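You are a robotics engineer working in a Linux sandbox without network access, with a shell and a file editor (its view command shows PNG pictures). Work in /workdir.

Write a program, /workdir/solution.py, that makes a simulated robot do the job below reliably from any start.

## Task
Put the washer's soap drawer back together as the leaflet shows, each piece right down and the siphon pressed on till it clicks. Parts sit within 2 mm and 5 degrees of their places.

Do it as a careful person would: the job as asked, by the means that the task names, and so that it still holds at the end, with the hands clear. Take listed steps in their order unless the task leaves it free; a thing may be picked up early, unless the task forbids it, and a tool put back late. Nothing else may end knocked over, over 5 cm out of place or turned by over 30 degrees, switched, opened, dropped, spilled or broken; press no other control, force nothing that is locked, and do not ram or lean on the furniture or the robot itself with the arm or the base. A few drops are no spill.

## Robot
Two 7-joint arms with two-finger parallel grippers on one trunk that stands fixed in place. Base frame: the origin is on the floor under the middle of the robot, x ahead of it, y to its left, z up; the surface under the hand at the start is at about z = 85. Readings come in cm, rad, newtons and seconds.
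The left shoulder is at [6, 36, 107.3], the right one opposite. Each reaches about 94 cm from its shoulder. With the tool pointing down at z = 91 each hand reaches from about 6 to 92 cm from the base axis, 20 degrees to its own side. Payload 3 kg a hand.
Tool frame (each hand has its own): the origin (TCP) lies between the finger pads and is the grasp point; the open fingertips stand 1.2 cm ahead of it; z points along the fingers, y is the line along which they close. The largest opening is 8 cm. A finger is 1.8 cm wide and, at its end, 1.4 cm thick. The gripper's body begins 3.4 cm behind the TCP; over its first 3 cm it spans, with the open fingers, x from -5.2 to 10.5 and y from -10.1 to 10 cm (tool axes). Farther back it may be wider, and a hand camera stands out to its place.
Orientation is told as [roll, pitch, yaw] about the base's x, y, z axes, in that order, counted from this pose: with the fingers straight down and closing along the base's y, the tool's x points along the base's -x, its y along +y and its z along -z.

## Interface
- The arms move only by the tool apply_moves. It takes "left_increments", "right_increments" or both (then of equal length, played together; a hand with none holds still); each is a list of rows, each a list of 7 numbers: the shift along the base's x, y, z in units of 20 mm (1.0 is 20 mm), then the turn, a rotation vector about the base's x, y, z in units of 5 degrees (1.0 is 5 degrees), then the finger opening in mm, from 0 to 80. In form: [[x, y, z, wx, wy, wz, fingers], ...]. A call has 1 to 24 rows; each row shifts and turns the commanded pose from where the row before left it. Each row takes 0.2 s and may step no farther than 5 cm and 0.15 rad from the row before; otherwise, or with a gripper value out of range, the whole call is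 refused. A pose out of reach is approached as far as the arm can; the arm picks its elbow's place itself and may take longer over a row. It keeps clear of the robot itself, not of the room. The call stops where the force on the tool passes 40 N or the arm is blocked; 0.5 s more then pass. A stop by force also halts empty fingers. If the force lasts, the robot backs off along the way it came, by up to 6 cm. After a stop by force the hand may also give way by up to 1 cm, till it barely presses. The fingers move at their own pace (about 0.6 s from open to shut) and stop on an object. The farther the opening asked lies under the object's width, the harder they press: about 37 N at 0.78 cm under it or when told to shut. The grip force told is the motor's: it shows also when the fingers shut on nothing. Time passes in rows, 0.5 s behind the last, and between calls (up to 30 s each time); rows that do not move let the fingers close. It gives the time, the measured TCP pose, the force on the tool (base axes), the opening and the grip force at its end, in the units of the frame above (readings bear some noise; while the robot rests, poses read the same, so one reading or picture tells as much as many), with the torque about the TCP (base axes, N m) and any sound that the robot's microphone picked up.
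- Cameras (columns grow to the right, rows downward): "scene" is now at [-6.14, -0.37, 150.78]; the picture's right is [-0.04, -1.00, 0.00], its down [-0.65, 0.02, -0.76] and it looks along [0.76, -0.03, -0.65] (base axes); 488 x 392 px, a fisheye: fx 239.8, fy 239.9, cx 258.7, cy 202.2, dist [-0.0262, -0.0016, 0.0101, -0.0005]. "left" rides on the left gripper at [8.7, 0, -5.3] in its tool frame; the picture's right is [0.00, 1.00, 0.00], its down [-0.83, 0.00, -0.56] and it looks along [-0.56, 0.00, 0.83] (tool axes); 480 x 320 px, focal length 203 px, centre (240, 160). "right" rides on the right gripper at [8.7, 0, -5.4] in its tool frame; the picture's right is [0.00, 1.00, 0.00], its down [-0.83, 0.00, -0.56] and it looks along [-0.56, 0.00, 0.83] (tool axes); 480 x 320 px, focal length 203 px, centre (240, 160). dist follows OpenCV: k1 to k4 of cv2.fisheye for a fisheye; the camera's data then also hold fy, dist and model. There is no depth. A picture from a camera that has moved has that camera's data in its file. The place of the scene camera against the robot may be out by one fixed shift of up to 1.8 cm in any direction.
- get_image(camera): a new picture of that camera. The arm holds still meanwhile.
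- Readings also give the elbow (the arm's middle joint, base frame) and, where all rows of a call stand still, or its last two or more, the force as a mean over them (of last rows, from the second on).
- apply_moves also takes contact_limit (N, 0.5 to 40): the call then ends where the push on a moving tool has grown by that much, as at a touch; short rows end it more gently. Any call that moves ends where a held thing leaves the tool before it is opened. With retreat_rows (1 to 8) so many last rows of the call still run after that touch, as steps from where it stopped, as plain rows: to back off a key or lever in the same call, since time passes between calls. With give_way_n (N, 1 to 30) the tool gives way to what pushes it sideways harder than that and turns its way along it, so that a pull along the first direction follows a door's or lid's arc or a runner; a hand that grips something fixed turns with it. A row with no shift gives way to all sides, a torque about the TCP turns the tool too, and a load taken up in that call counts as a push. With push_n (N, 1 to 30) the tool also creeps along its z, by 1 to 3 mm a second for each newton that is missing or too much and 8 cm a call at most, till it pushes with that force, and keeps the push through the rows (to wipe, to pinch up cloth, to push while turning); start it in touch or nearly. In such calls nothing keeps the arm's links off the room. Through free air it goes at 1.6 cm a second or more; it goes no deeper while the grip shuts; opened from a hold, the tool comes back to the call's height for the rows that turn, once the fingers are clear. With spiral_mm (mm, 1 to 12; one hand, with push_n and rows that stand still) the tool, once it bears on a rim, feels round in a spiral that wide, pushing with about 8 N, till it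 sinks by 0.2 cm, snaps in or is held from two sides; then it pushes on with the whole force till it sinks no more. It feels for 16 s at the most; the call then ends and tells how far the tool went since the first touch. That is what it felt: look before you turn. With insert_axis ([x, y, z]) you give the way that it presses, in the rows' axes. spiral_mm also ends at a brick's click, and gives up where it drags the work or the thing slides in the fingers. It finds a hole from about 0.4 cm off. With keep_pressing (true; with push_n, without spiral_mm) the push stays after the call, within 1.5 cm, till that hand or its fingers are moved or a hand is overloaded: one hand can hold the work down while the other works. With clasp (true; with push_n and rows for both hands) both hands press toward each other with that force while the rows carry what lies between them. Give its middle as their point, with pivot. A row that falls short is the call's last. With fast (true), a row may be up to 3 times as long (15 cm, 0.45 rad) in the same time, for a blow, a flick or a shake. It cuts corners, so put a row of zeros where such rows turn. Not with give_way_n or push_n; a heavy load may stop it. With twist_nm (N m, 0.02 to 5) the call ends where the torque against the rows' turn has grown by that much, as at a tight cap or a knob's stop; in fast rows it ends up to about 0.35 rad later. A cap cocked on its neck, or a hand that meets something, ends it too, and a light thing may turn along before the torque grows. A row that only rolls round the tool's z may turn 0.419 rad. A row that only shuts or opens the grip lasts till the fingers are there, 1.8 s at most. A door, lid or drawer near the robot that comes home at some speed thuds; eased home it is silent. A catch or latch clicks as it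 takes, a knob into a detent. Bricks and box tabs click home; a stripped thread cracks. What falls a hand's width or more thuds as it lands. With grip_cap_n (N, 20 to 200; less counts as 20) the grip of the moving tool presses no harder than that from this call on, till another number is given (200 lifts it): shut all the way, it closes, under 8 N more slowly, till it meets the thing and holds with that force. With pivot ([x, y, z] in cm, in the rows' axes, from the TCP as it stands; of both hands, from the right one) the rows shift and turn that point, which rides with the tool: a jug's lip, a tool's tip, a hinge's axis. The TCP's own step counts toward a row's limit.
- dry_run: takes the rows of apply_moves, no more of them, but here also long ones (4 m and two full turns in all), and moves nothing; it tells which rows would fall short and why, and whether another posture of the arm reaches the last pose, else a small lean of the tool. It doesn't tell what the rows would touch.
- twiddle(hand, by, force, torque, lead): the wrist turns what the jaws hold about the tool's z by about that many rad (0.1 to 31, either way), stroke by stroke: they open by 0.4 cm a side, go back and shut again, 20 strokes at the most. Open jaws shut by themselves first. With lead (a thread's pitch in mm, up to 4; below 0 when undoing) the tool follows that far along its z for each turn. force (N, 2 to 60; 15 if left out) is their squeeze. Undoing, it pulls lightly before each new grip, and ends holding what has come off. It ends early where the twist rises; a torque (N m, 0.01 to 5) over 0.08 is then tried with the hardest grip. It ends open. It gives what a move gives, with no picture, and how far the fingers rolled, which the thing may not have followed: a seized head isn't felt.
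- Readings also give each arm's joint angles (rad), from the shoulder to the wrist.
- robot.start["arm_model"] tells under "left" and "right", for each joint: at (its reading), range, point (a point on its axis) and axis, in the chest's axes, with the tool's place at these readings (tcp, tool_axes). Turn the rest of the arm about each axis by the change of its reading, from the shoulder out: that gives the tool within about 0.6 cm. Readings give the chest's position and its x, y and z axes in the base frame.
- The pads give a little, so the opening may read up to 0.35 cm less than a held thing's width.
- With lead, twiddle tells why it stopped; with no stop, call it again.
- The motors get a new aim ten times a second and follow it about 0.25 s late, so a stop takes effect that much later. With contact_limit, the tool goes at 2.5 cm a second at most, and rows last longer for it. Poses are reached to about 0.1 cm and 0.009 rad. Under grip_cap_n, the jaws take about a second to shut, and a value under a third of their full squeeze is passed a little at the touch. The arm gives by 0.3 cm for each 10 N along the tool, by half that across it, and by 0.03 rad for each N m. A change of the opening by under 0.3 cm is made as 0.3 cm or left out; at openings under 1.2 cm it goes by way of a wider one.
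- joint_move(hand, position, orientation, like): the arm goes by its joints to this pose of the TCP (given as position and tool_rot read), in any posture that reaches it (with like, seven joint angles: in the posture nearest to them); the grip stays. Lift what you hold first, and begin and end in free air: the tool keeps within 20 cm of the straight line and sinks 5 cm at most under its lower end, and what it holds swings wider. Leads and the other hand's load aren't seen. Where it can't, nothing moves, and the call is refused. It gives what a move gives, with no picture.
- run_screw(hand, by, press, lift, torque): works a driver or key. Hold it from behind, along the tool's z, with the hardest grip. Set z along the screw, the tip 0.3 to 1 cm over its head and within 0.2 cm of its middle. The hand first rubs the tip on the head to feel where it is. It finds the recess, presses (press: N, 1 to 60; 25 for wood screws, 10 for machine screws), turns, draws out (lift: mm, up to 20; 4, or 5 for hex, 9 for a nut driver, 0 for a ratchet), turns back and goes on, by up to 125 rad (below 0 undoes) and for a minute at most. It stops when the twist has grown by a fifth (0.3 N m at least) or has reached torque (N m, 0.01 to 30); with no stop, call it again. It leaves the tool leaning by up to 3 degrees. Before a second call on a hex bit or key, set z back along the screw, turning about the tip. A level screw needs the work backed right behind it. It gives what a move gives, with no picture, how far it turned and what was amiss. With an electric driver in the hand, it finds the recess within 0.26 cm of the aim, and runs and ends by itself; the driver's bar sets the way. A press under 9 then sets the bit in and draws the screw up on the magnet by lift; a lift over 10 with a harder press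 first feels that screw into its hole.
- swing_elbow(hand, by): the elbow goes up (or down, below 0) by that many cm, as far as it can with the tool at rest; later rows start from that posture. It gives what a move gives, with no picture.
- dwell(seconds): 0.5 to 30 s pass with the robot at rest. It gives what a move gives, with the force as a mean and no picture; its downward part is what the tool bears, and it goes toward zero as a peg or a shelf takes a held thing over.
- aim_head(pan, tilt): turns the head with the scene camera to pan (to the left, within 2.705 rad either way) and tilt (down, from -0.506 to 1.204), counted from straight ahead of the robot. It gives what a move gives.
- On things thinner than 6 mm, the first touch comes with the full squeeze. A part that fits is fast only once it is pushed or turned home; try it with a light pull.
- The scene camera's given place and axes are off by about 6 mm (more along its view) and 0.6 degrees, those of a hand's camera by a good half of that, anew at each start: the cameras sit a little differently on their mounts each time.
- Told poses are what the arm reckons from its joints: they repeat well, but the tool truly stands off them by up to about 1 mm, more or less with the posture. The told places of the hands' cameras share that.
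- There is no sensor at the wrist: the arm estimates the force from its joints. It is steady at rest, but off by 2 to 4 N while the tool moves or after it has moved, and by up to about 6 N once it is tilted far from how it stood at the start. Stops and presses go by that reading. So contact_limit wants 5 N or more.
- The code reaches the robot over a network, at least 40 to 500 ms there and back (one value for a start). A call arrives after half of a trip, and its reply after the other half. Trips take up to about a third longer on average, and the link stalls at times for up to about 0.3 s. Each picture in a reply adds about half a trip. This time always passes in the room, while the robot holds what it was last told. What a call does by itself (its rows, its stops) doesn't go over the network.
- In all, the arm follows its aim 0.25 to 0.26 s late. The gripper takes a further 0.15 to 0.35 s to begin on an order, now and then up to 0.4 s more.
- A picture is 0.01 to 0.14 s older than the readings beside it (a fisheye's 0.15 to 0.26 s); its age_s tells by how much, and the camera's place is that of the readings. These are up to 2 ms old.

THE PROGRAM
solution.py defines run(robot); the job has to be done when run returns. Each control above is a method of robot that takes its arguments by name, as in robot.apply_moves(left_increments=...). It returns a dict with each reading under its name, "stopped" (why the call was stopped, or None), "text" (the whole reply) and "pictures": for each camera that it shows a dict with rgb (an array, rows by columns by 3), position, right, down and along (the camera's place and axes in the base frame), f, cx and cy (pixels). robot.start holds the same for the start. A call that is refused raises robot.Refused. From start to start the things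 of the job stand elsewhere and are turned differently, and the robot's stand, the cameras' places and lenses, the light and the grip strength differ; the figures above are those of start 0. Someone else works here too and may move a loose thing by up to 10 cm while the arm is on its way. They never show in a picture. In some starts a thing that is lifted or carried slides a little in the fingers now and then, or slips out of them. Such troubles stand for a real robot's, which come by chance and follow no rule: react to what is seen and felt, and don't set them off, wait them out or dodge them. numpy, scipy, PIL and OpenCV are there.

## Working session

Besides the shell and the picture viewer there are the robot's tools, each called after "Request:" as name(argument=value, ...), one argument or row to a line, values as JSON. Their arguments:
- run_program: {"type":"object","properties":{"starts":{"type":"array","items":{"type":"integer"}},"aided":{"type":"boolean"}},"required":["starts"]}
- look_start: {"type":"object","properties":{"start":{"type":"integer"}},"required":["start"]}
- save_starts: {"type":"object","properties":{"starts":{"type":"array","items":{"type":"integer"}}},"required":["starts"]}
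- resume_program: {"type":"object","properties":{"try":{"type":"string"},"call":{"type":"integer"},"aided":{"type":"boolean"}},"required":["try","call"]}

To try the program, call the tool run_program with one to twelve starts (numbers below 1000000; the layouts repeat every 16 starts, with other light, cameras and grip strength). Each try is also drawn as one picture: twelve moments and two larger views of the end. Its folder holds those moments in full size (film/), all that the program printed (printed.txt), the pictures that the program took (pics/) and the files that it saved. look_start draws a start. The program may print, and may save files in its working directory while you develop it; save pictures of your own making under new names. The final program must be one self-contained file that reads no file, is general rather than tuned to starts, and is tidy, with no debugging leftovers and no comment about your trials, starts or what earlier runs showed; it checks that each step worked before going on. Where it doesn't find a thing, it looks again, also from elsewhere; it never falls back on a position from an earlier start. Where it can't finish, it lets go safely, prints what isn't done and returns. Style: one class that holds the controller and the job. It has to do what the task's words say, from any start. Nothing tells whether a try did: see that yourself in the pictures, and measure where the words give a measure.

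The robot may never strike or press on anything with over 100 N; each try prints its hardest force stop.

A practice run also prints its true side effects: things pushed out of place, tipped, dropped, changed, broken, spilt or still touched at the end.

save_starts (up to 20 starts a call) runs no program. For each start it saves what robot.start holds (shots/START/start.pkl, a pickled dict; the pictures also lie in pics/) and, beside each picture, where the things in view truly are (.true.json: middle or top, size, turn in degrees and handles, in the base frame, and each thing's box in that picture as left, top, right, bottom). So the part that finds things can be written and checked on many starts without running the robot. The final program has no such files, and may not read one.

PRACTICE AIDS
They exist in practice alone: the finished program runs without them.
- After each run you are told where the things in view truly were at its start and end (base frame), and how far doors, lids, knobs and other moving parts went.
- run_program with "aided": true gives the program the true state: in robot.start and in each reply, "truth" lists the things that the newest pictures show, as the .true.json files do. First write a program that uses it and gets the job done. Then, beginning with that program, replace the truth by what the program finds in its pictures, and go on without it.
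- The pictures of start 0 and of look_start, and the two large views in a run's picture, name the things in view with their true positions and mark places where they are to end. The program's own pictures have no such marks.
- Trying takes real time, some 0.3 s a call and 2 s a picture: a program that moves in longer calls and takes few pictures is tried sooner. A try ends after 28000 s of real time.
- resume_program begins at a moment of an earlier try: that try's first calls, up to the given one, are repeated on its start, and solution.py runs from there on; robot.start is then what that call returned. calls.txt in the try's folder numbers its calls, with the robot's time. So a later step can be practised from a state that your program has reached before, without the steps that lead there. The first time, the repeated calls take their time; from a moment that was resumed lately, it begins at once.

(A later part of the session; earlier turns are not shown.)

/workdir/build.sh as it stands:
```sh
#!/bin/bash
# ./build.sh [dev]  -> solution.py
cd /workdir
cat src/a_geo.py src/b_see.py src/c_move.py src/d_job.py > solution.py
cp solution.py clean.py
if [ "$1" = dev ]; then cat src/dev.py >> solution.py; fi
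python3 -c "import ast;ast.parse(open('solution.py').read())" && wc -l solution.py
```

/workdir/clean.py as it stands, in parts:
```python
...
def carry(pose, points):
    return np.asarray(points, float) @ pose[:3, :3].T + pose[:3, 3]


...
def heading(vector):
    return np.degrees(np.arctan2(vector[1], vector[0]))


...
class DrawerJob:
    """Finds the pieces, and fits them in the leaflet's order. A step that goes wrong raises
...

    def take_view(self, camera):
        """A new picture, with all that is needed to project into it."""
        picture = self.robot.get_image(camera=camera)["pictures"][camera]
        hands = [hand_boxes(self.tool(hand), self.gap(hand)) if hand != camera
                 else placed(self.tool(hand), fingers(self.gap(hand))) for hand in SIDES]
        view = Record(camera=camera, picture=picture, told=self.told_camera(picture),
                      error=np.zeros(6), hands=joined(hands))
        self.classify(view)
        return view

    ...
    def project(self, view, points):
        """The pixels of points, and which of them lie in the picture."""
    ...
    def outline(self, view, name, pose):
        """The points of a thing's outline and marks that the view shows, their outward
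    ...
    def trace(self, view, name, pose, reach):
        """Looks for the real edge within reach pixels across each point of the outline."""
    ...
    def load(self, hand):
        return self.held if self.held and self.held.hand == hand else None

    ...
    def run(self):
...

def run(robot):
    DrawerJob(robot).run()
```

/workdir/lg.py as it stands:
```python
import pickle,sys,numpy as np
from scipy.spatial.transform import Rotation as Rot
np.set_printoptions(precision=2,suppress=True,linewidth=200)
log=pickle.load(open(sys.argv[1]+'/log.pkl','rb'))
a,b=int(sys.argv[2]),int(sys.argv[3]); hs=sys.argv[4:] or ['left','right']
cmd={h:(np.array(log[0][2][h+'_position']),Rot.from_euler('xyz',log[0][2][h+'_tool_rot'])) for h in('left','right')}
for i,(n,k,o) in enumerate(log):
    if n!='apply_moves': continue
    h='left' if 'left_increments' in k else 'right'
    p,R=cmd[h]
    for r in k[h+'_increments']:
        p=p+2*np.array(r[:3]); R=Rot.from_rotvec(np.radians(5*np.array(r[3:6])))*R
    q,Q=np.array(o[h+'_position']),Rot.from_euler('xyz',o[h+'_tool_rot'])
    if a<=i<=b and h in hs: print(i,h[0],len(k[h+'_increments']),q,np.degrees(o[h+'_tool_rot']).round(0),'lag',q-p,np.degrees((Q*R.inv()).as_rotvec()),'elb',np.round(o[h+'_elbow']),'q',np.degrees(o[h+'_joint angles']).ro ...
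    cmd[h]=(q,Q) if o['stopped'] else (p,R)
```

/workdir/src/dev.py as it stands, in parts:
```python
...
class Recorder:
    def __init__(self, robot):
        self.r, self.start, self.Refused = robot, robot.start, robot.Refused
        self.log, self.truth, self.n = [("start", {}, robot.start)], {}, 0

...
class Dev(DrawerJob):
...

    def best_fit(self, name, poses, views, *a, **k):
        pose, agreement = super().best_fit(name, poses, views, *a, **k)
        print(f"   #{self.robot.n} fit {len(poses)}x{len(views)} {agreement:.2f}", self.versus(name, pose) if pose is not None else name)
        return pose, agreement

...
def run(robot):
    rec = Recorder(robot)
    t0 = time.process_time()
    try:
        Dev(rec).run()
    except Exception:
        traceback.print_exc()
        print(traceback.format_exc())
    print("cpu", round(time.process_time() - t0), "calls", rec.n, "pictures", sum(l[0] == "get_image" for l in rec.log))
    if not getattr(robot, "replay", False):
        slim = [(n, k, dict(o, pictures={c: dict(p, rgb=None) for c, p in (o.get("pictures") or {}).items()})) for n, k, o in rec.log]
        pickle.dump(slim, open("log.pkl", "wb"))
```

Request:
run_program(
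  starts=[0],
  aided=true,
)

```text
start 0: the program ran to its end; ended at 394 s after 243 calls; force stops 0; side effects: none; picture: runs/010_start0/film.png
truly, at the start (base frame, cm): liquid gate middle [50.3, 11.5, 89.4], turned -90.0 degrees; drawer divider middle [58.8, 11.5, 89.4], turned -90.0 degrees; softener cover middle [66.2, -31.9, 86.8], turned 20.0 degrees; drawer front middle [49.9, 19.7, 89.6], turned 135.0 degrees; softener siphon middle [53.3, -25.0, 87.0], turned 168.0 degrees; button press lever middle [79.3, -20.1, 114.2], turned to -0.0 degrees (shut 0.0, open 45.0); leaflet middle [71.7, 10.0, 99.7], turned -90.0 degrees; laundry brush middle [51.0, 33.0, 87.1], turned -80.0 degrees; press ram middle [80.0, -17.0, 99.8], slid to -0.0 (shut 0.0, open 5.2); soap drawer shell middle [55.5, -5.2, 88.6], turned -90.0 degrees; drawer kit board middle [55.5, -4.0, 86.2], turned -90.0 degrees; laundry soap bar middle [51.0, 50.0, 86.7], turned -75.0 degrees; ultrasonic timer middle [75.7, -41.5, 89.6], turned to 0.0 degrees (shut 0.0, open 270.0); laundry scale tare button middle [68.7, 54.6, 88.1], slid to -0.0 (shut 0.0, open 0.2)
truly, at the end (base frame, cm): liquid gate middle [52.9, -8.7, 89.8], turned -90.0 degrees; drawer divider middle [58.3, -5.3, 89.8], turned -90.0 degrees; softener cover middle [58.3, -10.5, 91.7], turned -90.0 degrees; drawer front middle [55.3, 5.2, 89.8], turned -90.0 degrees; softener siphon middle [58.3, -12.5, 90.1], turned -134.0 degrees; laundry brush middle [51.0, 33.0, 87.1], turned -80.0 degrees; button blank middle [51.0, -53.0, 85.9], turned -90.0 degrees; button blank middle [51.0, -57.0, 85.9], turned -90.0 degrees; belt buckle middle [55.5, -54.0, 85.7], turned -90.0 degrees;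 button tray middle [53.0, -57.0, 86.2], turned -90.0 degrees; button blank middle [51.0, -61.0, 85.9], turned -90.0 degrees; belt buckle middle [55.5, -60.0, 85.7], turned -90.0 degrees; ink pad middle [51.5, -73.0, 85.8], turned -90.0 degrees; leaflet middle [71.7, 10.0, 99.7], turned -90.0 degrees; ultrasonic timer middle [75.7, -41.5, 89.6], turned to 0.0 degrees (shut 0.0, open 270.0); soap drawer shell middle [55.4, -5.3, 88.6], turned -90.0 degrees
truly, parts that move: button press lever turns from 0 (shut) to 45 (open) degrees: -0 at the start, -0 to -0 on the way, -0 at the end; press ram slides from 0 (shut) to 52 (open) mm: -0 at the start, -0 to -0 on the way, -0 at the end; ultrasonic timer turns from 0 (shut) to 270 (open) degrees: 0 at the start, 0 to 0 on the way, 0 at the end; laundry scale tare button slides from 0 (shut) to 2 (open) mm: -0 at the start, -0 to -0 on the way, -0 at the end; sealer arm turns from -28 (shut) to 0 (open) degrees: -28 at the start, -28 to -28 on the way, -28 at the end
-0.04] yaw -90.0 tilt 1 age 0
         shell [55.46 -5.27 88.62] yaw -90.4 tilt 0.6 | err [ 0.06 -0.07  0.02] yaw -90.0 tilt 0 age 0 0.71
   #191 right [58.34, -8.34, 93.55] F[-3.9, 0.1, 1.9] gap 0.73 
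   #192 right [58.35, -8.36, 92.91] F[-1.8, -1.1, 2.1] gap 0.73 stopped in row 9 (right hand): the force on the tool changed by as much as was asked; the commanded pose now lies on the row's line, as far along as the tool got
   #196 fit 1x2 0.80 cover [ 58.35 -10.55  91.67] yaw -90.5 tilt 0.8 | err [ 0.05 -0.05 -0.03] yaw -90.0 tilt 0 age 0
#196 t=313 PICK front left cost 0.0 open 3.2 w 1.6 [  50.35   19.61   92.64   -7.      7.15 -135.41] in piece [-0.06  0.    6.64] [ 0.17  0.   -0.98]
   #203 fit 1x1 0.78 front [49.95 19.65 89.5 ] yaw 134.4 tilt 0.4 | err [ 0.05 -0.05 -0.1 ] yaw 135.0 tilt 0 age 0
   #206 left [50.15, 19.43, 92.62] F[-0.1, 2.4, 1.3] gap 3.18 
#209 t=337 INSERT front left [ 55.5    5.53  92.93   0.17 -10.51  -0.47] 3.2
   #219 fit 1x2 0.81 front [55.58  5.31 96.61] yaw -90.8 tilt 1.1 | err [ 0.18  0.11 -0.09] yaw -91.0 tilt 1 age 0
   hold change [-0.09  0.09  0.01] [-0.92 -0.26  0.37] | front [55.56  5.31 96.67] yaw -90.8 tilt 1.3 | err [ 0.16  0.11 -0.03] yaw -91.0 tilt 1 age 0
         shell [55.41 -5.29 88.56] yaw -90.3 tilt 0.6 | err [ 0.01 -0.09 -0.04] yaw -90.0 tilt 0 age 0 0.61
   #221 left [55.25, 5.43, 97.66] F[-0.5, 2.2, 2.1] gap 1.57 stopped in row 6 (left hand): the force on the tool changed by as much as was asked; the commanded pose now lies on the row's line, as far along as the tool got
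front: the front has caught on its way down
#222 t=362 INSERT front left [ 55.33   5.43  92.86  -0.75 -10.31  -0.03] 3.2
   #232 fit 1x2 0.86 front [55.45  5.14 96.59] yaw -90.2 tilt 0.6 | err [ 0.15  0.04 -0.11] yaw -90.0 tilt 1 age 0
   hold change [-0.04 -0.01 -0.02] [ 0.11  0.42 -0.15] | front [55.43  5.14 96.65] yaw -90.2 tilt 0.6 | err [ 0.13  0.04 -0.05] yaw -90.0 tilt 1 age 0
         shell [55.44 -5.12 88.51] yaw -90.4 tilt 0.7 | err [ 0.04  0.08 -0.09] yaw -90.0 tilt 0 age 0 0.68
   #234 left [55.28, 5.58, 93.34] F[-1.2, 1.1, -0.6] gap 1.57 
   #235 left [55.31, 5.59, 92.89] F[-0.2, 1.3, 1.0] gap 1.57 stopped in row 8 (left hand): the force on the tool changed by as much as was asked; the commanded pose now lies on the row's line, as far along as the tool got
   #239 fit 1x2 0.88 front [55.46  5.33 89.62] yaw -89.9 tilt 0.3 | err [ 0.16  0.13 -0.18] yaw -90.0 tilt 0 age 0
The drawer is back together.
cpu 22 calls 243 pictures 46
```

```bash
cd /workdir && python3 - <<'EOF'
p='/workdir/src/dev.py'; s=open(p).read()
s=s.replace('''def run(robot):
    rec = Recorder(robot)
    t0 = time.process_time()
''','''def run(robot):
    import builtins
    rec = Recorder(robot)
    t0 = time.process_time()
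    out = open("dev.txt", "w")

    def both(*a, **k):
        builtins.print(*a, file=out, flush=True)
        line = " ".join(map(str, a))
        if not line.startswith(("#", " ")):
            builtins.print(f"[{rec.n}]", line[:110] if "Traceback" not in line else line)
    globals()["print"] = both
''')
s=s.replace("""        traceback.print_exc()
""","")
s=s.replace("""    if not getattr(robot, "replay", False):
        slim""","""    if True:
        pickle.dump(rec.snaps, open("snaps.pkl", "wb"))
        slim""")
s=s.replace("""self.log, self.truth, self.n = [("start", {}, robot.start)], {}, 0""","""self.log, self.truth, self.n, self.snaps = [("start", {}, robot.start)], {}, 0, {}""")
s=s.replace("""    def best_fit(self, name, poses, views, *a, **k):
""","""    def take_view(self, camera):
        view = super().take_view(camera)
        view.n = self.robot.n
        state = {k: v for k, v in vars(self).items() if k not in ("robot", "state")}
        self.robot.snaps[view.n] = pickle.dumps((camera, state, dict(self.state, pictures=None), dict(self.robot.truth)))
        return view

    def best_fit(self, name, poses, views, *a, **k):
""")
open(p,'w').write(s)
EOF
cat > rp.py <<'EOF'
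"""offline access to a run: job,views = at(run, [call numbers]); job state is that of the LAST view"""
import pickle,cv2,numpy as np,glob,importlib
import clean as S
from clean import *
np.set_printoptions(precision=2,suppress=True,linewidth=200)
NAMES = {"liquid gate": "gate", "drawer divider": "divider", "softener siphon": "siphon", "softener cover": "cover","drawer front": "front", "soap drawer shell": "shell", "drawer kit board": "mat"}
CENTRE = {"gate": (0, 0, 3.3), "divider": (0, 0, 3.3), "siphon": (0, 0, 3.4), "cover": (0, 0, 1.25),"front": (0, -0.35, 3.5), "shell": (0, 0, 2.5), "mat": (0, 0, 0.15)}
_c={}
def rdir(run): return run if '/' in str(run) else glob.glob(f'/workdir/runs/{int(run):03d}_*')[0]
def data(run):
    d=rdir(run)
    if d not in _c: _c[d]=(pickle.load(open(d+'/log.pkl','rb')),pickle.load(open(d+'/snaps.pkl','rb')))
    return _c[d]
def pics(run): return [(n,pickle.loads(b)[0]) for n,b in data(run)[1].items()]
class R:
    Refused=ValueError
    def get_image(s,camera): return {'pictures':{camera:s.p}}
def at(run,ns,state_from=None):
    log,snaps=data(run); views=[]
    j=DrawerJob.__new__(DrawerJob); j.robot=R()
    last=pickle.loads(snaps[state_from or ns[-1]])
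    for n in ns:
        cam,state,rd,truth=pickle.loads(snaps[n])
        vars(j).update(last[1]); j.state=rd
        j.robot.p=dict(log[n][2]['pictures'][cam],rgb=cv2.imread(f'{rdir(run)}/pics/{n+1:03d}_{cam}.png')[...,::-1])
        v=j.take_view(cam); v.n=n; v.truth=truth; views.append(v)
    j.truth=truth
    return j,views
def overlay(j,v,poses=None,sc=3,crop=None,reach=3,flip=True):
    im=cv2.resize(np.ascontiguousarray(v.picture['rgb'][...,::-1]),None,fx=sc,fy=sc,interpolation=cv2.INTER_CUBIC)
    allq=[]
    for name,pose in (poses if poses is not None else j.places).items():
        pts=j.outline(v,name,pose)[0]
        if not len(pts): continue
        q=j.project(v,pts)[0]; allq.append(q)
        t=j.trace(v,name,pose,reach)
        for p in t.pixels: cv2.circle(im,tuple(np.int32((p+.5)*sc*16-8)),24,(0,255,0),-1,cv2.LINE_AA,4)
        for p in q: cv2.circle(im,tuple(np.int32((p+.5)*sc*16-8)),20,(0,0,255),-1,cv2.LINE_AA,4)
    if crop and allq:
        q=np.vstack(allq); a=np.maximum((q.min(0)-crop)*sc,0).astype(int); b=((q.max(0)+crop)*sc).astype(int); im=im[a[1]:b[1],a[0]:b[0]]
    if flip and v.camera!='scene': im=np.ascontiguousarray(im[::-1,::-1])
    cv2.putText(im,f'{v.n}{v.camera[0]}',(4,14),0,.5,(0,255,255),1)
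    return im
def sheet(ims,cols=2,out='/workdir/v/a.png',maxw=1500):
    H=max(i.shape[0] for i in ims);W=max(i.shape[1] for i in ims)
    ims=[cv2.copyMakeBorder(i,0,H-i.shape[0],0,W-i.shape[1],0) for i in ims]
    while len(ims)%cols: ims.append(np.zeros_like(ims[0]))
    im=np.vstack([np.hstack(ims[i:i+cols]) for i in range(0,len(ims),cols)])
    if im.shape[1]>maxw: im=cv2.resize(im,None,fx=maxw/im.shape[1],fy=maxw/im.shape[1],interpolation=cv2.INTER_AREA)
    cv2.imwrite(out,im)
def err(j,name,pose,truth=None):
    t=(truth or j.truth).get(name); c=carry(pose,CENTRE[name])
    return f"{name} {c} yaw {heading(-pose[:3,1]):.1f} tilt {np.degrees(np.arccos(np.clip(pose[2,2],-1,1))):.1f}"+(f" err {c-t['centre']} ({t['yaw']},{t['tilt']})" if t else '')
EOF
./build.sh dev; python3 lg.py runs/010_start0 56 110 left | cut -c1-110;  python3 lg.py runs/010_start0 200 240 left | cut -c1-110
```

```text
1392 solution.pyTraceback (most recent call last):
  File "/workdir/lg.py", line 4, in <module>
    log=pickle.load(open(sys.argv[1]+'/log.pkl','rb'))
                    ~~~~^^^^^^^^^^^^^^^^^^^^^^^^^^^^^
FileNotFoundError: [Errno 2] No such file or directory: 'runs/010_start0/log.pkl'
Traceback (most recent call last):
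  File "/workdir/lg.py", line 4, in <module>
    log=pickle.load(open(sys.argv[1]+'/log.pkl','rb'))
                    ~~~~^^^^^^^^^^^^^^^^^^^^^^^^^^^^^
FileNotFoundError: [Errno 2] No such file or directory: 'runs/010_start0/log.pkl'
```

Request:
run_program(
  starts=[1,2,3,4,12],
  aided=true,
)

```text
start 1: the program ran to its end; ended at 421 s after 181 calls; force stops 0; side effects: sd cover is still touched; picture: runs/011_start1/film.png
truly, at the start (base frame, cm): liquid gate middle [75.3, 21.5, 89.4], turned -90.0 degrees; drawer divider middle [83.8, 21.5, 89.4], turned -90.0 degrees; softener cover middle [75.2, -11.9, 87.3], turned -46.0 degrees; drawer front middle [81.3, 28.7, 89.6], turned -49.0 degrees; softener siphon middle [81.5, -20.8, 87.0], turned 6.0 degrees; button press lever middle [104.3, -10.1, 114.2], turned to -0.0 degrees (shut 0.0, open 45.0); soap drawer shell middle [80.5, 4.8, 88.6], turned -90.0 degrees; button blank middle [76.0, -43.0, 85.9], turned -90.0 degrees; laundry brush middle [76.0, 43.0, 87.1], turned -80.0 degrees; drawer kit board middle [80.5, 6.0, 86.2], turned -90.0 degrees
truly, at the end (base frame, cm): liquid gate middle [78.1, 1.2, 89.8], turned -90.0 degrees; drawer divider middle [83.5, 4.7, 89.8], turned -90.0 degrees; softener cover middle [49.9, -30.0, 104.9], turned -180.0 degrees; drawer front middle [81.3, 28.7, 89.6], turned -49.0 degrees; softener siphon middle [83.5, -2.5, 90.1], turned 165.0 degrees; laundry brush middle [76.0, 43.0, 87.1], turned -80.0 degrees; button blank middle [76.0, -43.0, 85.9], turned -90.0 degrees; laundry soap bar middle [76.0, 60.0, 86.7], turned -75.0 degrees; button blank middle [76.0, -47.0, 85.9], turned -90.0 degrees; button tray middle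 [78.0, -47.0, 86.2], turned -90.0 degrees; button blank middle [76.0, -51.0, 85.9], turned -90.0 degrees; belt buckle middle [80.5, -44.0, 85.7], turned -90.0 degrees; belt buckle middle [80.5, -50.0, 85.7], turned -90.0 degrees
truly, parts that move: button press lever turns from 0 (shut) to 45 (open) degrees: -0 at the start, -0 to -0 on the way, -0 at the end; press ram slides from 0 (shut) to 52 (open) mm: -0 at the start, -0 to -0 on the way, -0 at the end; ultrasonic timer turns from 0 (shut) to 270 (open) degrees: 0 at the start, 0 to 0 on the way, 0 at the end; sealer arm turns from -28 (shut) to 0 (open) degrees: -28 at the start, -28 to -28 on the way, -28 at the end; printer switch turns from 0 (shut) to 50 (open) degrees: -0 at the start, -0 to -0 on the way, -0 at the end
[178] cover: there is no place to lay the cover down
[178] cover: there is no place to lay the cover down
[178] cover: there is no place to lay the cover down
[178] cover: there is no place to lay the cover down
[178] cover: there is no place to lay the cover down
[178] cover: there is no place to lay the cover down
[178] cover: there is no place to lay the cover down
[178] cover: there is no place to lay the cover down
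[178] cover: there is no place to lay the cover down
[178] cover: there is no place to lay the cover down
[178] cover: there is no place to lay the cover down
[178] cover: there is no place to lay the cover down
[178] cover: there is no place to lay the cover down
[178] cover: there is no place to lay the cover down
[178] cover: there is no place to lay the cover down
[178] cover: there is no place to lay the cover down
[178] cover: there is no place to lay the cover down
[178] cover: there is no place to lay the cover down
[178] cover: there is no place to lay the cover down
[178] cover: there is no place to lay the cover down
[178] cover: there is no place to lay the cover down
[178] cover: there is no place to lay the cover down
[178] cover: there is no place to lay the cover down
[178] Giving up: the cover could not be fitted.
[181] Not done: cover, front.
[181] cpu 111 calls 181 pictures 33

start 2: the program ran to its end; ended at 718 s after 390 calls; force stops 0; side effects: none; picture: runs/011_start2/film.png
truly, at the start (base frame, cm): liquid gate middle [65.3, 21.5, 89.4], turned -90.0 degrees; drawer divider middle [73.8, 21.5, 89.4], turned -90.0 degrees; softener cover middle [64.1, -22.9, 87.2], turned -51.0 degrees; drawer front middle [72.5, 28.9, 89.6], turned -56.0 degrees; softener siphon middle [78.9, -4.5, 87.0], turned 86.0 degrees; laundry brush middle [66.0, 43.0, 87.1], turned -80.0 degrees; leaflet middle [86.7, 20.0, 99.7], turned -90.0 degrees; soap drawer shell middle [70.5, 4.8, 88.6], turned -90.0 degrees
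truly, at the end (base frame, cm): liquid gate middle [68.1, 1.3, 89.8], turned -90.0 degrees; drawer divider middle [73.6, 4.7, 89.8], turned -90.0 degrees; softener cover middle [43.0, -4.8, 86.2], turned 18.0 degrees; drawer front middle [72.5, 28.9, 89.6], turned -56.0 degrees; softener siphon middle [73.5, -2.4, 90.1], turned 178.0 degrees; laundry brush middle [66.0, 43.0, 87.1], turned -80.0 degrees; button blank middle [66.0, -43.0, 85.9], turned -90.0 degrees; button blank middle [66.0, -47.0, 85.9], turned -90.0 degrees; laundry soap bar middle [66.0, 60.0, 86.7], turned -75.0 degrees; belt buckle middle [70.5, -44.0, 85.7], turned -90.0 degrees; button tray middle [68.0, -47.0, 86.2], turned -90.0 degrees; button blank middle [66.0, -51.0, 85.9], turned -90.0 degrees; belt buckle middle [70.5, -50.0, 85.7], turned -90.0 degrees; ink pad middle [66.5, -63.0, 85.8], turned -90.0 degrees; leaflet middle [86.7, 20.0, 99.7], turned -90.0 degrees; plastic jug middle [68.0, 75.9, 91.3], turned 90.0 degrees
truly, parts that move: ultrasonic timer turns from 0 (shut) to 270 (open) degrees: 0 at the start, 0 to 0 on the way, 0 at the end; press ram slides from 0 (shut) to 52 (open) mm: -0 at the start, -0 to -0 on the way, -0 at the end; button press lever turns from 0 (shut) to 45 (open) degrees: -0 at the start, -0 to -0 on the way, -0 at the end; till key 1 slides from 0 (shut) to 3 (open) mm: -0 at the start, -0 to -0 on the way, -0 at the end; till key 2 slides from 0 (shut) to 3 (open) mm: -0 at the start, -0 to -0 on the way, -0 at the end; sealer arm turns from -28 (shut) to 0 (open) degrees: -28 at the start, -28 to -28 on the way, -28 at the end; printer switch turns from 0 (shut) to 50 (open) degrees: -0 at the start, -0 to -0 on the way, -0 at the end
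[186] cover: the cover has slid, and the hands would meet
[198] cover: the cover has slid, and the hands would meet
[210] cover: the cover has slid, and the hands would meet
[222] cover: the cover has slid, and the hands would meet
[234] cover: the cover has slid, and the hands would meet
[246] cover: the cover has slid, and the hands would meet
[258] cover: the cover has slid, and the hands would meet
[270] cover: the cover has slid, and the hands would meet
[283] cover: the cover has slid, and the hands would meet
[296] cover: the cover has slid, and the hands would meet
[309] cover: the cover has slid, and the hands would meet
[317] cover: the right hand was stopped: stopped in row 3 (right hand): the held thing left the tool; the commanded 
[319] cover: the cover has slipped out of the fingers
[333] cover: there is no way to take the cover
[347] cover: there is no way to take the cover
[360] cover: there is no way to take the cover
[374] cover: there is no way to take the cover
[387] cover: there is no way to take the cover
[387] Giving up: the cover could not be fitted.
[390] Not done: cover, front.
[390] cpu 47 calls 390 pictures 75

start 3: the program ran to its end; ended at 391 s after 253 calls; force stops 0; side effects: none; picture: runs/011_start3/film.png
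truly, at the start (base frame, cm): liquid gate middle [65.3, 11.5, 89.4], turned -90.0 degrees; drawer divider middle [73.8, 11.5, 89.4], turned -90.0 degrees; softener cover middle [63.3, -31.2, 87.4], turned 46.0 degrees; drawer front middle [62.3, 20.7, 89.6], turned -68.0 degrees; softener siphon middle [87.3, -27.5, 85.9], turned -11.0 degrees; laundry brush middle [66.0, 33.0, 87.1], turned -80.0 degrees; leaflet middle [86.7, 10.0, 99.7], turned -90.0 degrees; button press lever middle [94.3, -20.1, 114.2], turned to -0.0 degrees (shut 0.0, open 45.0); soap drawer shell middle [70.5, -5.2, 88.6], turned -90.0 degrees; drawer kit board middle [70.5, -4.0, 86.2], turned -90.0 degrees; press ram middle [95.0, -17.0, 99.8], slid to -0.0 (shut 0.0, open 5.2); laundry soap bar middle [66.0, 50.0, 86.7], turned -75.0 degrees
truly, at the end (base frame, cm): liquid gate middle [68.1, -8.7, 89.8], turned -90.0 degrees; drawer divider middle [73.4, -5.2, 89.8], turned -90.0 degrees; softener cover middle [63.3, -31.2, 87.4], turned 46.0 degrees; drawer front middle [62.3, 20.7, 89.6], turned -68.0 degrees; softener siphon middle [87.3, -27.5, 85.9], turned -11.0 degrees; laundry brush middle [66.0, 33.0, 87.1], turned -80.0 degrees; button blank middle [66.0, -53.0, 85.9], turned -90.0 degrees; laundry soap bar middle [66.0, 50.0, 86.7], turned -75.0 degrees; button blank middle [66.0, -57.0, 85.9], turned -90.0 degrees; belt buckle middle [70.5, -54.0, 85.7], turned -90.0 degrees; button tray middle [68.0, -57.0, 86.2], turned -90.0 degrees; button blank middle [66.0, -61.0, 85.9], turned -90.0 degrees; belt buckle middle [70.5, -60.0, 85.7], turned -90.0 degrees; ink pad middle [66.5, -73.0, 85.8], turned -90.0 degrees; plastic jug middle [68.0, 65.9, 91.3], turned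 90.0 degrees; leaflet middle [86.7, 10.0, 99.7], turned -90.0 degrees
truly, parts that move: button press lever turns from 0 (shut) to 45 (open) degrees: -0 at the start, -0 to -0 on the way, -0 at the end; press ram slides from 0 (shut) to 52 (open) mm: -0 at the start, -0 to -0 on the way, -0 at the end; ultrasonic timer turns from 0 (shut) to 270 (open) degrees: 0 at the start, 0 to 0 on the way, 0 at the end; printer switch turns from 0 (shut) to 50 (open) degrees: -0 at the start, -0 to -0 on the way, -0 at the end; sealer arm turns from -28 (shut) to 0 (open) degrees: -28 at the start, -28 to -28 on the way, -28 at the end; till drawer slides from 0 (shut) to 140 (open) mm: 0 at the start, 0 to 0 on the way, 0 at the end; till key 1 slides from 0 (shut) to 3 (open) mm: -0 at the start, -0 to -0 on the way, -0 at the end; till key 4 slides from 0 (shut) to 3 (open) mm: -0 at the start, -0 to -0 on the way, -0 at the end
[105] siphon: there is no way to take the siphon
[119] siphon: there is no way to take the siphon
[131] siphon: there is no way to take the siphon
[143] siphon: there is no way to take the siphon
[155] siphon: there is no way to take the siphon
[167] siphon: there is no way to take the siphon
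[179] siphon: there is no way to take the siphon
[191] siphon: there is no way to take the siphon
[203] siphon: there is no way to take the siphon
[215] siphon: there is no way to take the siphon
[227] siphon: there is no way to take the siphon
[239] siphon: there is no way to take the siphon
[251] Giving up: the siphon could not be fitted.
[253] Not done: siphon, cover, front.
[253] cpu 34 calls 253 pictures 71

start 4: the program ran to its end; ended at 348 s after 251 calls; force stops 0; side effects: none; picture: runs/011_start4/film.png
truly, at the start (base frame, cm): liquid gate middle [60.3, 6.5, 89.4], turned -90.0 degrees; drawer divider middle [68.8, 6.5, 89.4], turned -90.0 degrees; softener cover middle [64.8, -35.1, 87.3], turned -104.0 degrees; drawer front middle [54.7, 10.0, 89.4], turned -86.0 degrees; softener siphon middle [73.6, -24.4, 87.0], turned 134.0 degrees; leaflet middle [81.7, 5.0, 99.7], turned -90.0 degrees; laundry brush middle [61.0, 28.0, 87.1], turned -80.0 degrees; print key middle [91.0, 32.0, 95.7], slid to -0.0 (shut 0.0, open 0.3); soap drawer shell middle [65.5, -10.2, 88.6], turned -90.0 degrees; button press lever middle [89.3, -25.1, 114.2], turned to -0.0 degrees (shut 0.0, open 45.0); laundry soap bar middle [61.0, 45.0, 86.7], turned -75.0 degrees; button blank middle [61.0, -58.0, 85.9], turned -90.0 degrees; drawer kit board middle [65.5, -9.0, 86.2], turned -90.0 degrees; laundry scale tare button middle [78.7, 49.6, 88.1], slid to -0.0 (shut 0.0, open 0.2); belt buckle middle [65.5, -59.0, 85.7], turned -90.0 degrees; press ram middle [90.0, -22.0, 99.8], slid to -0.0 (shut 0.0, open 5.2)
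truly, at the end (base frame, cm): liquid gate middle [63.0, -13.7, 89.8], turned -90.0 degrees; drawer divider middle [68.4, -10.2, 89.8], turned -90.0 degrees; softener cover middle [64.8, -35.1, 87.3], turned -104.0 degrees; drawer front middle [54.7, 10.0, 89.4], turned -86.0 degrees; softener siphon middle [73.6, -24.4, 87.0], turned 134.0 degrees; laundry brush middle [61.0, 28.0, 87.1], turned -80.0 degrees; button blank middle [61.0, -58.0, 85.9], turned -90.0 degrees; laundry soap bar middle [61.0, 45.0, 86.7], turned -75.0 degrees; button blank middle [61.0, -62.0, 85.9], turned -90.0 degrees; belt buckle middle [65.5, -59.0, 85.7], turned -90.0 degrees; button tray middle [63.0, -62.0, 86.2], turned -90.0 degrees; button blank middle [61.0, -66.0, 85.9], turned -90.0 degrees; belt buckle middle [65.5, -65.0, 85.7], turned -90.0 degrees; ink pad middle [61.5, -78.0, 85.8], turned -90.0 degrees; leaflet middle [81.7, 5.0, 99.7], turned -90.0 degrees; plastic jug middle [63.0, 60.9, 91.3], turned 90.0 degrees
truly, parts that move: print key slides from 0 (shut) to 3 (open) mm: -0 at the start, -0 to -0 on the way, -0 at the end; button press lever turns from 0 (shut) to 45 (open) degrees: -0 at the start, -0 to -0 on the way, -0 at the end; laundry scale tare button slides from 0 (shut) to 2 (open) mm: -0 at the start, -0 to -0 on the way, -0 at the end; press ram slides from 0 (shut) to 52 (open) mm: -0 at the start, -0 to -0 on the way, -0 at the end; ultrasonic timer turns from 0 (shut) to 270 (open) degrees: 0 at the start, 0 to 0 on the way, 0 at the end; till key 3 slides from 0 (shut) to 3 (open) mm: -0 at the start, -0 to -0 on the way, -0 at the end; sealer arm turns from -28 (shut) to 0 (open) degrees: -28 at the start, -28 to -28 on the way, -28 at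 the end; printer switch turns from 0 (shut) to 50 (open) degrees: -0 at the start, -0 to -0 on the way, -0 at the end
[110] siphon: the right hand has no free way
[110] siphon: the right hand has no free way
[110] siphon: there is no way to take the siphon
[124] siphon: there is no way to take the siphon
[136] siphon: there is no way to take the siphon
[149] siphon: there is no way to take the siphon
[161] siphon: there is no way to take the siphon
[174] siphon: there is no way to take the siphon
[186] siphon: there is no way to take the siphon
[199] siphon: there is no way to take the siphon
[211] siphon: there is no way to take the siphon
[224] siphon: there is no way to take the siphon
[236] siphon: there is no way to take the siphon
[249] Giving up: the siphon could not be fitted.
[251] Not done: siphon, cover, front.
[251] cpu 36 calls 251 pictures 67

start 12: the program ran to its end; ended at 549 s after 341 calls; force stops 0; side effects: sd cover is still touched; picture: runs/011_start12/film.png
truly, at the start (base frame, cm): liquid gate middle [60.3, 11.5, 89.4], turned -90.0 degrees; drawer divider middle [68.8, 11.5, 89.4], turned -90.0 degrees; softener cover middle [62.3, -30.1, 87.3], turned 41.0 degrees; drawer front middle [65.4, 8.4, 89.6], turned -94.0 degrees; softener siphon middle [71.5, -18.6, 87.0], turned -130.0 degrees; laundry brush middle [61.0, 33.0, 87.1], turned -80.0 degrees; leaflet middle [81.7, 10.0, 99.7], turned -90.0 degrees; button press lever middle [89.3, -20.1, 114.2], turned to -0.0 degrees (shut 0.0, open 45.0); laundry soap bar middle [61.0, 50.0, 86.7], turned -75.0 degrees; button blank middle [61.0, -53.0, 85.9], turned -90.0 degrees; soap drawer shell middle [65.5, -5.2, 88.6], turned -90.0 degrees; print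 key middle [91.0, 37.0, 95.7], slid to -0.0 (shut 0.0, open 0.3); belt buckle middle [65.5, -54.0, 85.7], turned -90.0 degrees; press ram middle [90.0, -17.0, 99.8], slid to -0.0 (shut 0.0, open 5.2); button blank middle [61.0, -57.0, 85.9], turned -90.0 degrees; drawer kit board middle [65.5, -4.0, 86.2], turned -90.0 degrees
truly, at the end (base frame, cm): liquid gate middle [63.3, -8.8, 89.8], turned -90.0 degrees; drawer divider middle [68.6, -5.2, 89.8], turned -89.0 degrees; softener cover middle [49.4, -40.0, 104.8], turned 0.0 degrees; drawer front middle [45.1, 16.0, 88.5], turned -33.0 degrees; softener siphon middle [68.7, -12.4, 90.1], turned -161.0 degrees; button blank middle [61.0, -53.0, 85.9], turned -90.0 degrees; button blank middle [61.0, -57.0, 85.9], turned -90.0 degrees; belt buckle middle [65.5, -54.0, 85.7], turned -90.0 degrees; button tray middle [63.0, -57.0, 86.2], turned -90.0 degrees; button blank middle [61.0, -61.0, 85.9], turned -90.0 degrees; belt buckle middle [65.5, -60.0, 85.7], turned -90.0 degrees; ink pad middle [61.5, -73.0, 85.8], turned -90.0 degrees; leaflet middle [81.7, 10.0, 99.7], turned -90.0 degrees; plastic jug middle [63.0, 65.9, 91.3], turned 90.0 degrees; ultrasonic timer middle [85.7, -41.5, 89.6], turned to 0.0 degrees (shut 0.0, open 270.0); soap drawer shell middle [65.6, -5.2, 88.6], turned -90.0 degrees
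truly, parts that move: button press lever turns from 0 (shut) to 45 (open) degrees: -0 at the start, -0 to -0 on the way, -0 at the end; print key slides from 0 (shut) to 3 (open) mm: -0 at the start, -0 to -0 on the way, -0 at the end; press ram slides from 0 (shut) to 52 (open) mm: -0 at the start, -0 to -0 on the way, -0 at the end; ultrasonic timer turns from 0 (shut) to 270 (open) degrees: 0 at the start, 0 to 0 on the way, 0 at the end; printer switch turns from 0 (shut) to 50 (open) degrees: -0 at the start, -0 to -0 on the way, -0 at the end; till key 1 slides from 0 (shut) to 3 (open) mm: -0 at the start, -0 to -0 on the way, -0 at the end; till key 2 slides from 0 (shut) to 3 (open) mm: -0 at the start, -0 to -0 on the way, -0 at the end; sealer arm turns from -28 (shut) to 0 (open) degrees: -28 at the start, -28 to -28 on the way, -28 at the end
[64] gate: the front has slipped out of the fingers
[160] siphon: there is no way to take the siphon
[175] siphon: there is no way to take the siphon
[188] siphon: there is no way to take the siphon
[200] siphon: there is no way to take the siphon
[213] siphon: there is no way to take the siphon
[225] siphon: there is no way to take the siphon
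[243] siphon: the siphon is not where it was
[336] cover: the cover has caught on its way down
[338] cover: there is no place to lay the cover down
[338] cover: there is no place to lay the cover down
[338] cover: there is no place to lay the cover down
[338] cover: there is no place to lay the cover down
[338] cover: there is no place to lay the cover down
[338] cover: there is no place to lay the cover down
[338] cover: there is no place to lay the cover down
[338] cover: there is no place to lay the cover down
[338] cover: there is no place to lay the cover down
[338] cover: there is no place to lay the cover down
[338] cover: there is no place to lay the cover down
[338] cover: there is no place to lay the cover down
[338] cover: there is no place to lay the cover down
[338] cover: there is no place to lay the cover down
[338] cover: there is no place to lay the cover down
[338] cover: there is no place to lay the cover down
[338] cover: there is no place to lay the cover down
[338] cover: there is no place to lay the cover down
[338] cover: there is no place to lay the cover down
[338] cover: there is no place to lay the cover down
[338] cover: there is no place to lay the cover down
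[338] cover: there is no place to lay the cover down
[338] Giving up: the cover could not be fitted.
[341] Not done: cover, front.
[341] cpu 95 calls 341 pictures 70
```

```bash
cd /workdir; ls -la runs/011_start1 runs/011_start12 | grep -v pics; du -sh runs/011_start*/pics; ls runs/011_start2/pics | wc -l; ls runs/011_start2/pics | tail -3
```

```text
runs/011_start1:
total 2984
drwxr-xr-x  4 agent agent    4096 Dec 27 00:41 .
drwxr-xr-x 16 agent agent    4096 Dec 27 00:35 ..
-rw-r--r--  1 agent agent    3980 Jan  1  1970 calls.txt
-rw-r--r--  1 agent agent    8544 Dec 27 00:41 dev.txt
drwxr-xr-x  2 agent agent    4096 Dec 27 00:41 film
-rw-r--r--  1 agent agent 1549527 Jan  1  1970 film.png
-rw-r--r--  1 agent agent  719953 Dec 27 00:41 log.pkl
-rw-r--r--  1 agent agent    1333 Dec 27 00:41 printed.txt
-rw-r--r--  1 agent agent  669725 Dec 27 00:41 snaps.pkl
-rw-r--r--  1 agent agent   71792 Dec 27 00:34 solution.py

runs/011_start12:
total 4840
drwxr-xr-x  4 agent agent    4096 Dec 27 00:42 .
drwxr-xr-x 16 agent agent    4096 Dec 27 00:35 ..
-rw-r--r--  1 agent agent    7562 Jan  1  1970 calls.txt
-rw-r--r--  1 agent agent   12644 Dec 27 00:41 dev.txt
drwxr-xr-x  2 agent agent    4096 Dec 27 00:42 film
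-rw-r--r--  1 agent agent 1528475 Jan  1  1970 film.png
-rw-r--r--  1 agent agent 1392961 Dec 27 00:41 log.pkl
-rw-r--r--  1 agent agent    1720 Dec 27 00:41 printed.txt
-rw-r--r--  1 agent agent 1907189 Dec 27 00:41 snaps.pkl
-rw-r--r--  1 agent agent   71792 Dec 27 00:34 solution.py
7.8M	runs/011_start1/pics
16M	runs/011_start12/pics
19M	runs/011_start2/pics
17M	runs/011_start3/pics
17M	runs/011_start4/pics
156
431_right.png
434_right.json
434_right.png
```

```bash
cd /workdir && python3 - <<'EOF'
s=open('rp.py').read()
s=s.replace("""rgb=cv2.imread(f'{rdir(run)}/pics/{n+1:03d}_{cam}.png')[...,::-1])""","""rgb=cv2.imread(picfile(run,n))[...,::-1])""")
s=s.replace("class R:","""def picfile(run,n):
    fs=sorted(glob.glob(rdir(run)+'/pics/*.png'),key=lambda f:int(f.split('/')[-1].split('_')[0]))
    fs=[f for f in fs if not f.split('/')[-1].startswith('000')]
    return fs[list(data(run)[1]).index(n)]
class R:""")
s=s.replace("""def rdir(run): return run if '/' in str(run) else glob.glob(f'/workdir/runs/{int(run):03d}_*')[0]""","""def rdir(run): return '/workdir/runs/%03d_start%d'%run""")
open('rp.py','w').write(s)
EOF
cat > dv.sh <<'EOF'
#!/bin/bash
# dv.sh RUN START [from] [to]  : compact dev log
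f=$(printf "/workdir/runs/%03d_start%d/dev.txt" $1 $2)
awk -v a=${3:-0} -v b=${4:-99999} '{ if (match($0,/#[0-9]+/)) n=substr($0,RSTART+1,RLENGTH-1)+0; if (n>=a && n<=b) print }' $f | sed -e 's/stopped in row \([0-9]*\) ([a-z]* hand): the force on the tool changed.*/TOUCH r\1/' -e 's/ age 0//' -e 's/  */ /g' | uniq | cut -c1-170
EOF
chmod +x dv.sh; ./dv.sh 11 1 135; echo; ./dv.sh 11 2 165 210;  ./dv.sh 11 2 305 340; echo; ./dv.sh 11 4 105 125
```

```text
 #136 left [60.46, 2.85, 99.48] F[1.3, 0.7, -0.5] gap 3.24 
#143 t=303 INSERT siphon left [ 83.29 -2.35 93.08 0.16 -30.26 -179.81] 3.0
 #152 fit 1x2 0.63 siphon [83.43 -2.25 94.59] yaw -89.9 tilt 0.9 | err [ 0.03 0.15 -0.01] yaw 165.0 tilt 1
 hold change [-0.32 -0.09 0.4 ] [0.12 0.23 0.06] | siphon [83.4 -2.24 94.58] yaw -89.9 tilt 0.7 | err [ 0. 0.16 -0.02] yaw 165.0 tilt 1
 shell [80.41 4.88 88.58] yaw -89.9 tilt 0.5 | err [-0.09 0.08 -0.02] yaw -90.0 tilt 0 0.79
 #155 fit 1x2 0.58 siphon [83.42 -2.26 93.93] yaw -89.9 tilt 0.5 | err [0.02 0.14 0.03] yaw 165.0 tilt 1
 #155 fit 21x2 0.58 siphon [83.43 -2.26 93.95] yaw -89.9 tilt 0.4 | err [0.03 0.14 0.05] yaw 165.0 tilt 1
 hold change [ 0.06 -0.01 -0. ] [-0. -0.36 -0. ] | siphon [83.4 -2.25 93.92] yaw -89.9 tilt 0.3 | err [0. 0.15 0.02] yaw 165.0 tilt 1
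 shell [80.42 4.88 88.55] yaw -89.9 tilt 0.5 | err [-0.08 0.08 -0.05] yaw -90.0 tilt 0 0.79
 #157 left [83.16, -2.42, 94.19] F[1.7, 0.5, -0.5] gap 1.29 
 #158 left [83.15, -2.4, 93.89] F[2.0, 0.3, 2.0] gap 1.29 TOUCH r9
 #159 left [83.35, -2.46, 93.76] F[-1.2, 0.2, 20.9] gap 1.29 heard: snap
 #163 fit 1x2 0.52 siphon [83.42 -2.33 89.74] yaw -89.9 tilt 1.1 | err [-0.08 0.17 -0.36] yaw 165.0 tilt 0
#163 t=343 PICK cover right cost 0.1 open 2.4 w 0.8 [ 73.74 -10.28 88.47 0.52 -0.53 134.49] in piece [0. 2.15 2.25] [ 0. 0. -1.]
 #172 fit 1x1 0.87 cover [ 75.29 -11.79 87.48] yaw -45.5 tilt 0.9 | err [0.09 0.11 0.18] yaw -46.0 tilt 0
 #175 right [73.8, -10.24, 88.43] F[-1.4, 1.2, -0.4] gap 2.39 
#178 t=380 ASIDE cover
cover: there is no place to lay the cover down
#178 t=380 ASIDE cover
cover: there is no place to lay the cover down
#178 t=380 ASIDE cover
cover: there is no place to lay the cover down
#178 t=380 ASIDE cover
cover: there is no place to lay the cover down
#178 t=380 ASIDE cover
cover: there is no place to lay the cover down
#178 t=380 ASIDE cover
cover: there is no place to lay the cover down
#178 t=380 ASIDE cover
cover: there is no place to lay the cover down
#178 t=380 ASIDE cover
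cover: there is no place to lay the cover down
#178 t=380 ASIDE cover
cover: there is no place to lay the cover down
#178 t=380 ASIDE cover
cover: there is no place to lay the cover down
#178 t=380 ASIDE cover
cover: there is no place to lay the cover down
#178 t=380 ASIDE cover
cover: there is no place to lay the cover down
#178 t=380 ASIDE cover
cover: there is no place to lay the cover down
#178 t=380 ASIDE cover
cover: there is no place to lay the cover down
#178 t=380 ASIDE cover
cover: there is no place to lay the cover down
#178 t=380 ASIDE cover
cover: there is no place to lay the cover down
#178 t=380 ASIDE cover
cover: there is no place to lay the cover down
#178 t=380 ASIDE cover
cover: there is no place to lay the cover down
#178 t=380 ASIDE cover
cover: there is no place to lay the cover down
#178 t=380 ASIDE cover
cover: there is no place to lay the cover down
#178 t=380 ASIDE cover
cover: there is no place to lay the cover down
#178 t=380 ASIDE cover
cover: there is no place to lay the cover down
#178 t=380 ASIDE cover
cover: there is no place to lay the cover down
Giving up: the cover could not be fitted.
Not done: cover, front.
cpu 111 calls 181 pictures 33

 #171 fit 1x1 0.67 cover [ 64.13 -22.8 85.87] yaw -51.3 tilt 167.5 | err [ 0.03 0.1 -1.33] yaw -51.0 tilt 13
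 #173 right [61.92, -20.56, 87.74] F[-0.9, 0.4, 1.5] gap 6.68 
#176 t=327 HANDOVER [ 49.75 -1.17 98.17 58.84 -46.23 93.6 ] [ 51.32 1.17 97.66 -73.23 15.36 36.4 ]
 #186 fit 1x2 0.47 cover [52.33 -0.48 95.79] yaw -4.7 tilt 80.0 | err [0.33 0.92 0.09] yaw -8.0 tilt 96
 #186 fit 21x2 0.48 cover [52.33 -0.52 95.79] yaw -3.7 tilt 79.7 | err [0.33 0.88 0.09] yaw -8.0 tilt 96
 hold change [ 0.47 -0.06 -0.46] [-0.36 -3.93 -0.08] | cover [52.33 -0.52 95.79] yaw -3.7 tilt 79.7 | err [0.33 0.88 0.09] yaw -8.0 tilt 96
cover: the cover has slid, and the hands would meet
#186 t=345 HANDOVER [ 49.81 -0.87 98.23 56.59 -46.69 92.15] [ 51.26 0.87 97.61 -72.14 13.34 37.9 ]
 #198 fit 1x2 0.52 cover [52.38 -0.31 95.78] yaw -7.4 tilt 81.6 | err [0.38 0.99 0.08] yaw -11.0 tilt 95
 #198 fit 21x2 0.52 cover [52.38 -0.3 95.78] yaw -7.5 tilt 81.8 | err [0.38 1. 0.08] yaw -11.0 tilt 95
 hold change [-0.09 -0.02 0.07] [-0.57 0.57 -0.29] | cover [52.38 -0.3 95.78] yaw -7.5 tilt 81.8 | err [0.38 1. 0.08] yaw -11.0 tilt 95
cover: the cover has slid, and the hands would meet
#198 t=365 HANDOVER [ 49.81 -0.92 98.21 56.91 -46.62 91.4 ] [ 51.26 0.92 97.63 -72.3 13.63 38.59]
 #210 fit 1x2 0.50 cover [52.32 -0.35 95.75] yaw -7.2 tilt 81.7 | err [0.32 0.95 0.15] yaw -10.0 tilt 95
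 #210 fit 21x2 0.52 cover [52.33 -0.31 95.75] yaw -7.2 tilt 81.8 | err [0.33 0.99 0.15] yaw -10.0 tilt 95
 hold change [0. 0.02 0. ] [-0.22 0.22 -0.18] | cover [52.33 -0.31 95.75] yaw -7.2 tilt 81.8 | err [0.33 0.99 0.15] yaw -10.0 tilt 95
cover: the cover has slid, and the hands would meet
#210 t=385 HANDOVER [ 49.82 -0.93 98.22 57.03 -46.6 91.03] [ 51.25 0.93 97.61 -72.36 13.74 38.87]
 #309 fit 1x2 0.58 cover [50.35 0.57 95.18] yaw 115.0 tilt 79.8 | err [-0.05 1.07 0.18] yaw 113.0 tilt 100
 #309 fit 21x2 0.59 cover [50.34 0.57 95.18] yaw 114.8 tilt 79.8 | err [-0.06 1.07 0.18] yaw 113.0 tilt 100
 hold change [-0.16 0.04 0.17] [-0.37 1.47 -0.42] | cover [50.34 0.57 95.18] yaw 114.8 tilt 79.8 | err [-0.06 1.07 0.18] yaw 113.0 tilt 100
cover: the cover has slid, and the hands would meet
#309 t=562 HANDOVER [50.57 -1.22 98.28 69.32 0. 83.57] [ 50.49 1.22 97.55 -69.32 0. -84.39]
 #317 right [50.59, -1.27, 98.22] F[-2.2, -0.1, 1.5] gap 4.03 stopped in row 3 (right hand): the held thing left the tool; the commanded pose is now the measured one
cover: the right hand was stopped: stopped in row 3 (right hand): the held thing left the tool; the commanded pose is now the measured one
#317 t=577 HANDOVER [ 49.83 -1.02 98.22 58.04 -46.4 86.82] [ 51.24 1.02 97.61 -72.85 14.64 42.36]
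cover: the cover has slipped out of the fingers
#319 t=579 SEARCH cover
 #333 fit 7x4 0.78 cover [42.96 -4.87 86.17] yaw 17.6 tilt 143.5 | err [-0.04 -0.07 -0.03] yaw 18.0 tilt 143
cover: there is no way to take the cover
#333 t=605 SEARCH cover

 #106 fit 1x2 0.43 divider [ 68.39 -10.11 89.78] yaw -89.5 tilt 0.5 | err [-0.01 0.09 -0.02] yaw -90.0 tilt 0
#106 t=180 PICK siphon right cost 2.8 open 3.0 w 1.4 [ 75.38 -23.09 88.01 24.48 3.05 42.09] in piece [-1.02 -0.37 5.41] [0.91 0.33 0.26]
siphon: the right hand has no free way
#110 t=189 PICK siphon right cost 5.8 open 3.0 w 1.4 [ 75.38 -23.09 88.01 24.48 3.05 42.09] in piece [-1.02 -0.37 5.41] [0.91 0.33 0.26]
siphon: the right hand has no free way
siphon: there is no way to take the siphon
#110 t=189 SEARCH siphon
 #124 fit 7x4 0.88 siphon [ 73.66 -24.29 86.98] yaw -45.1 tilt 90.0 | err [ 0.06 0.11 -0.02] yaw 134.0 tilt 90
siphon: there is no way to take the siphon
#124 t=206 SEARCH siphon
```

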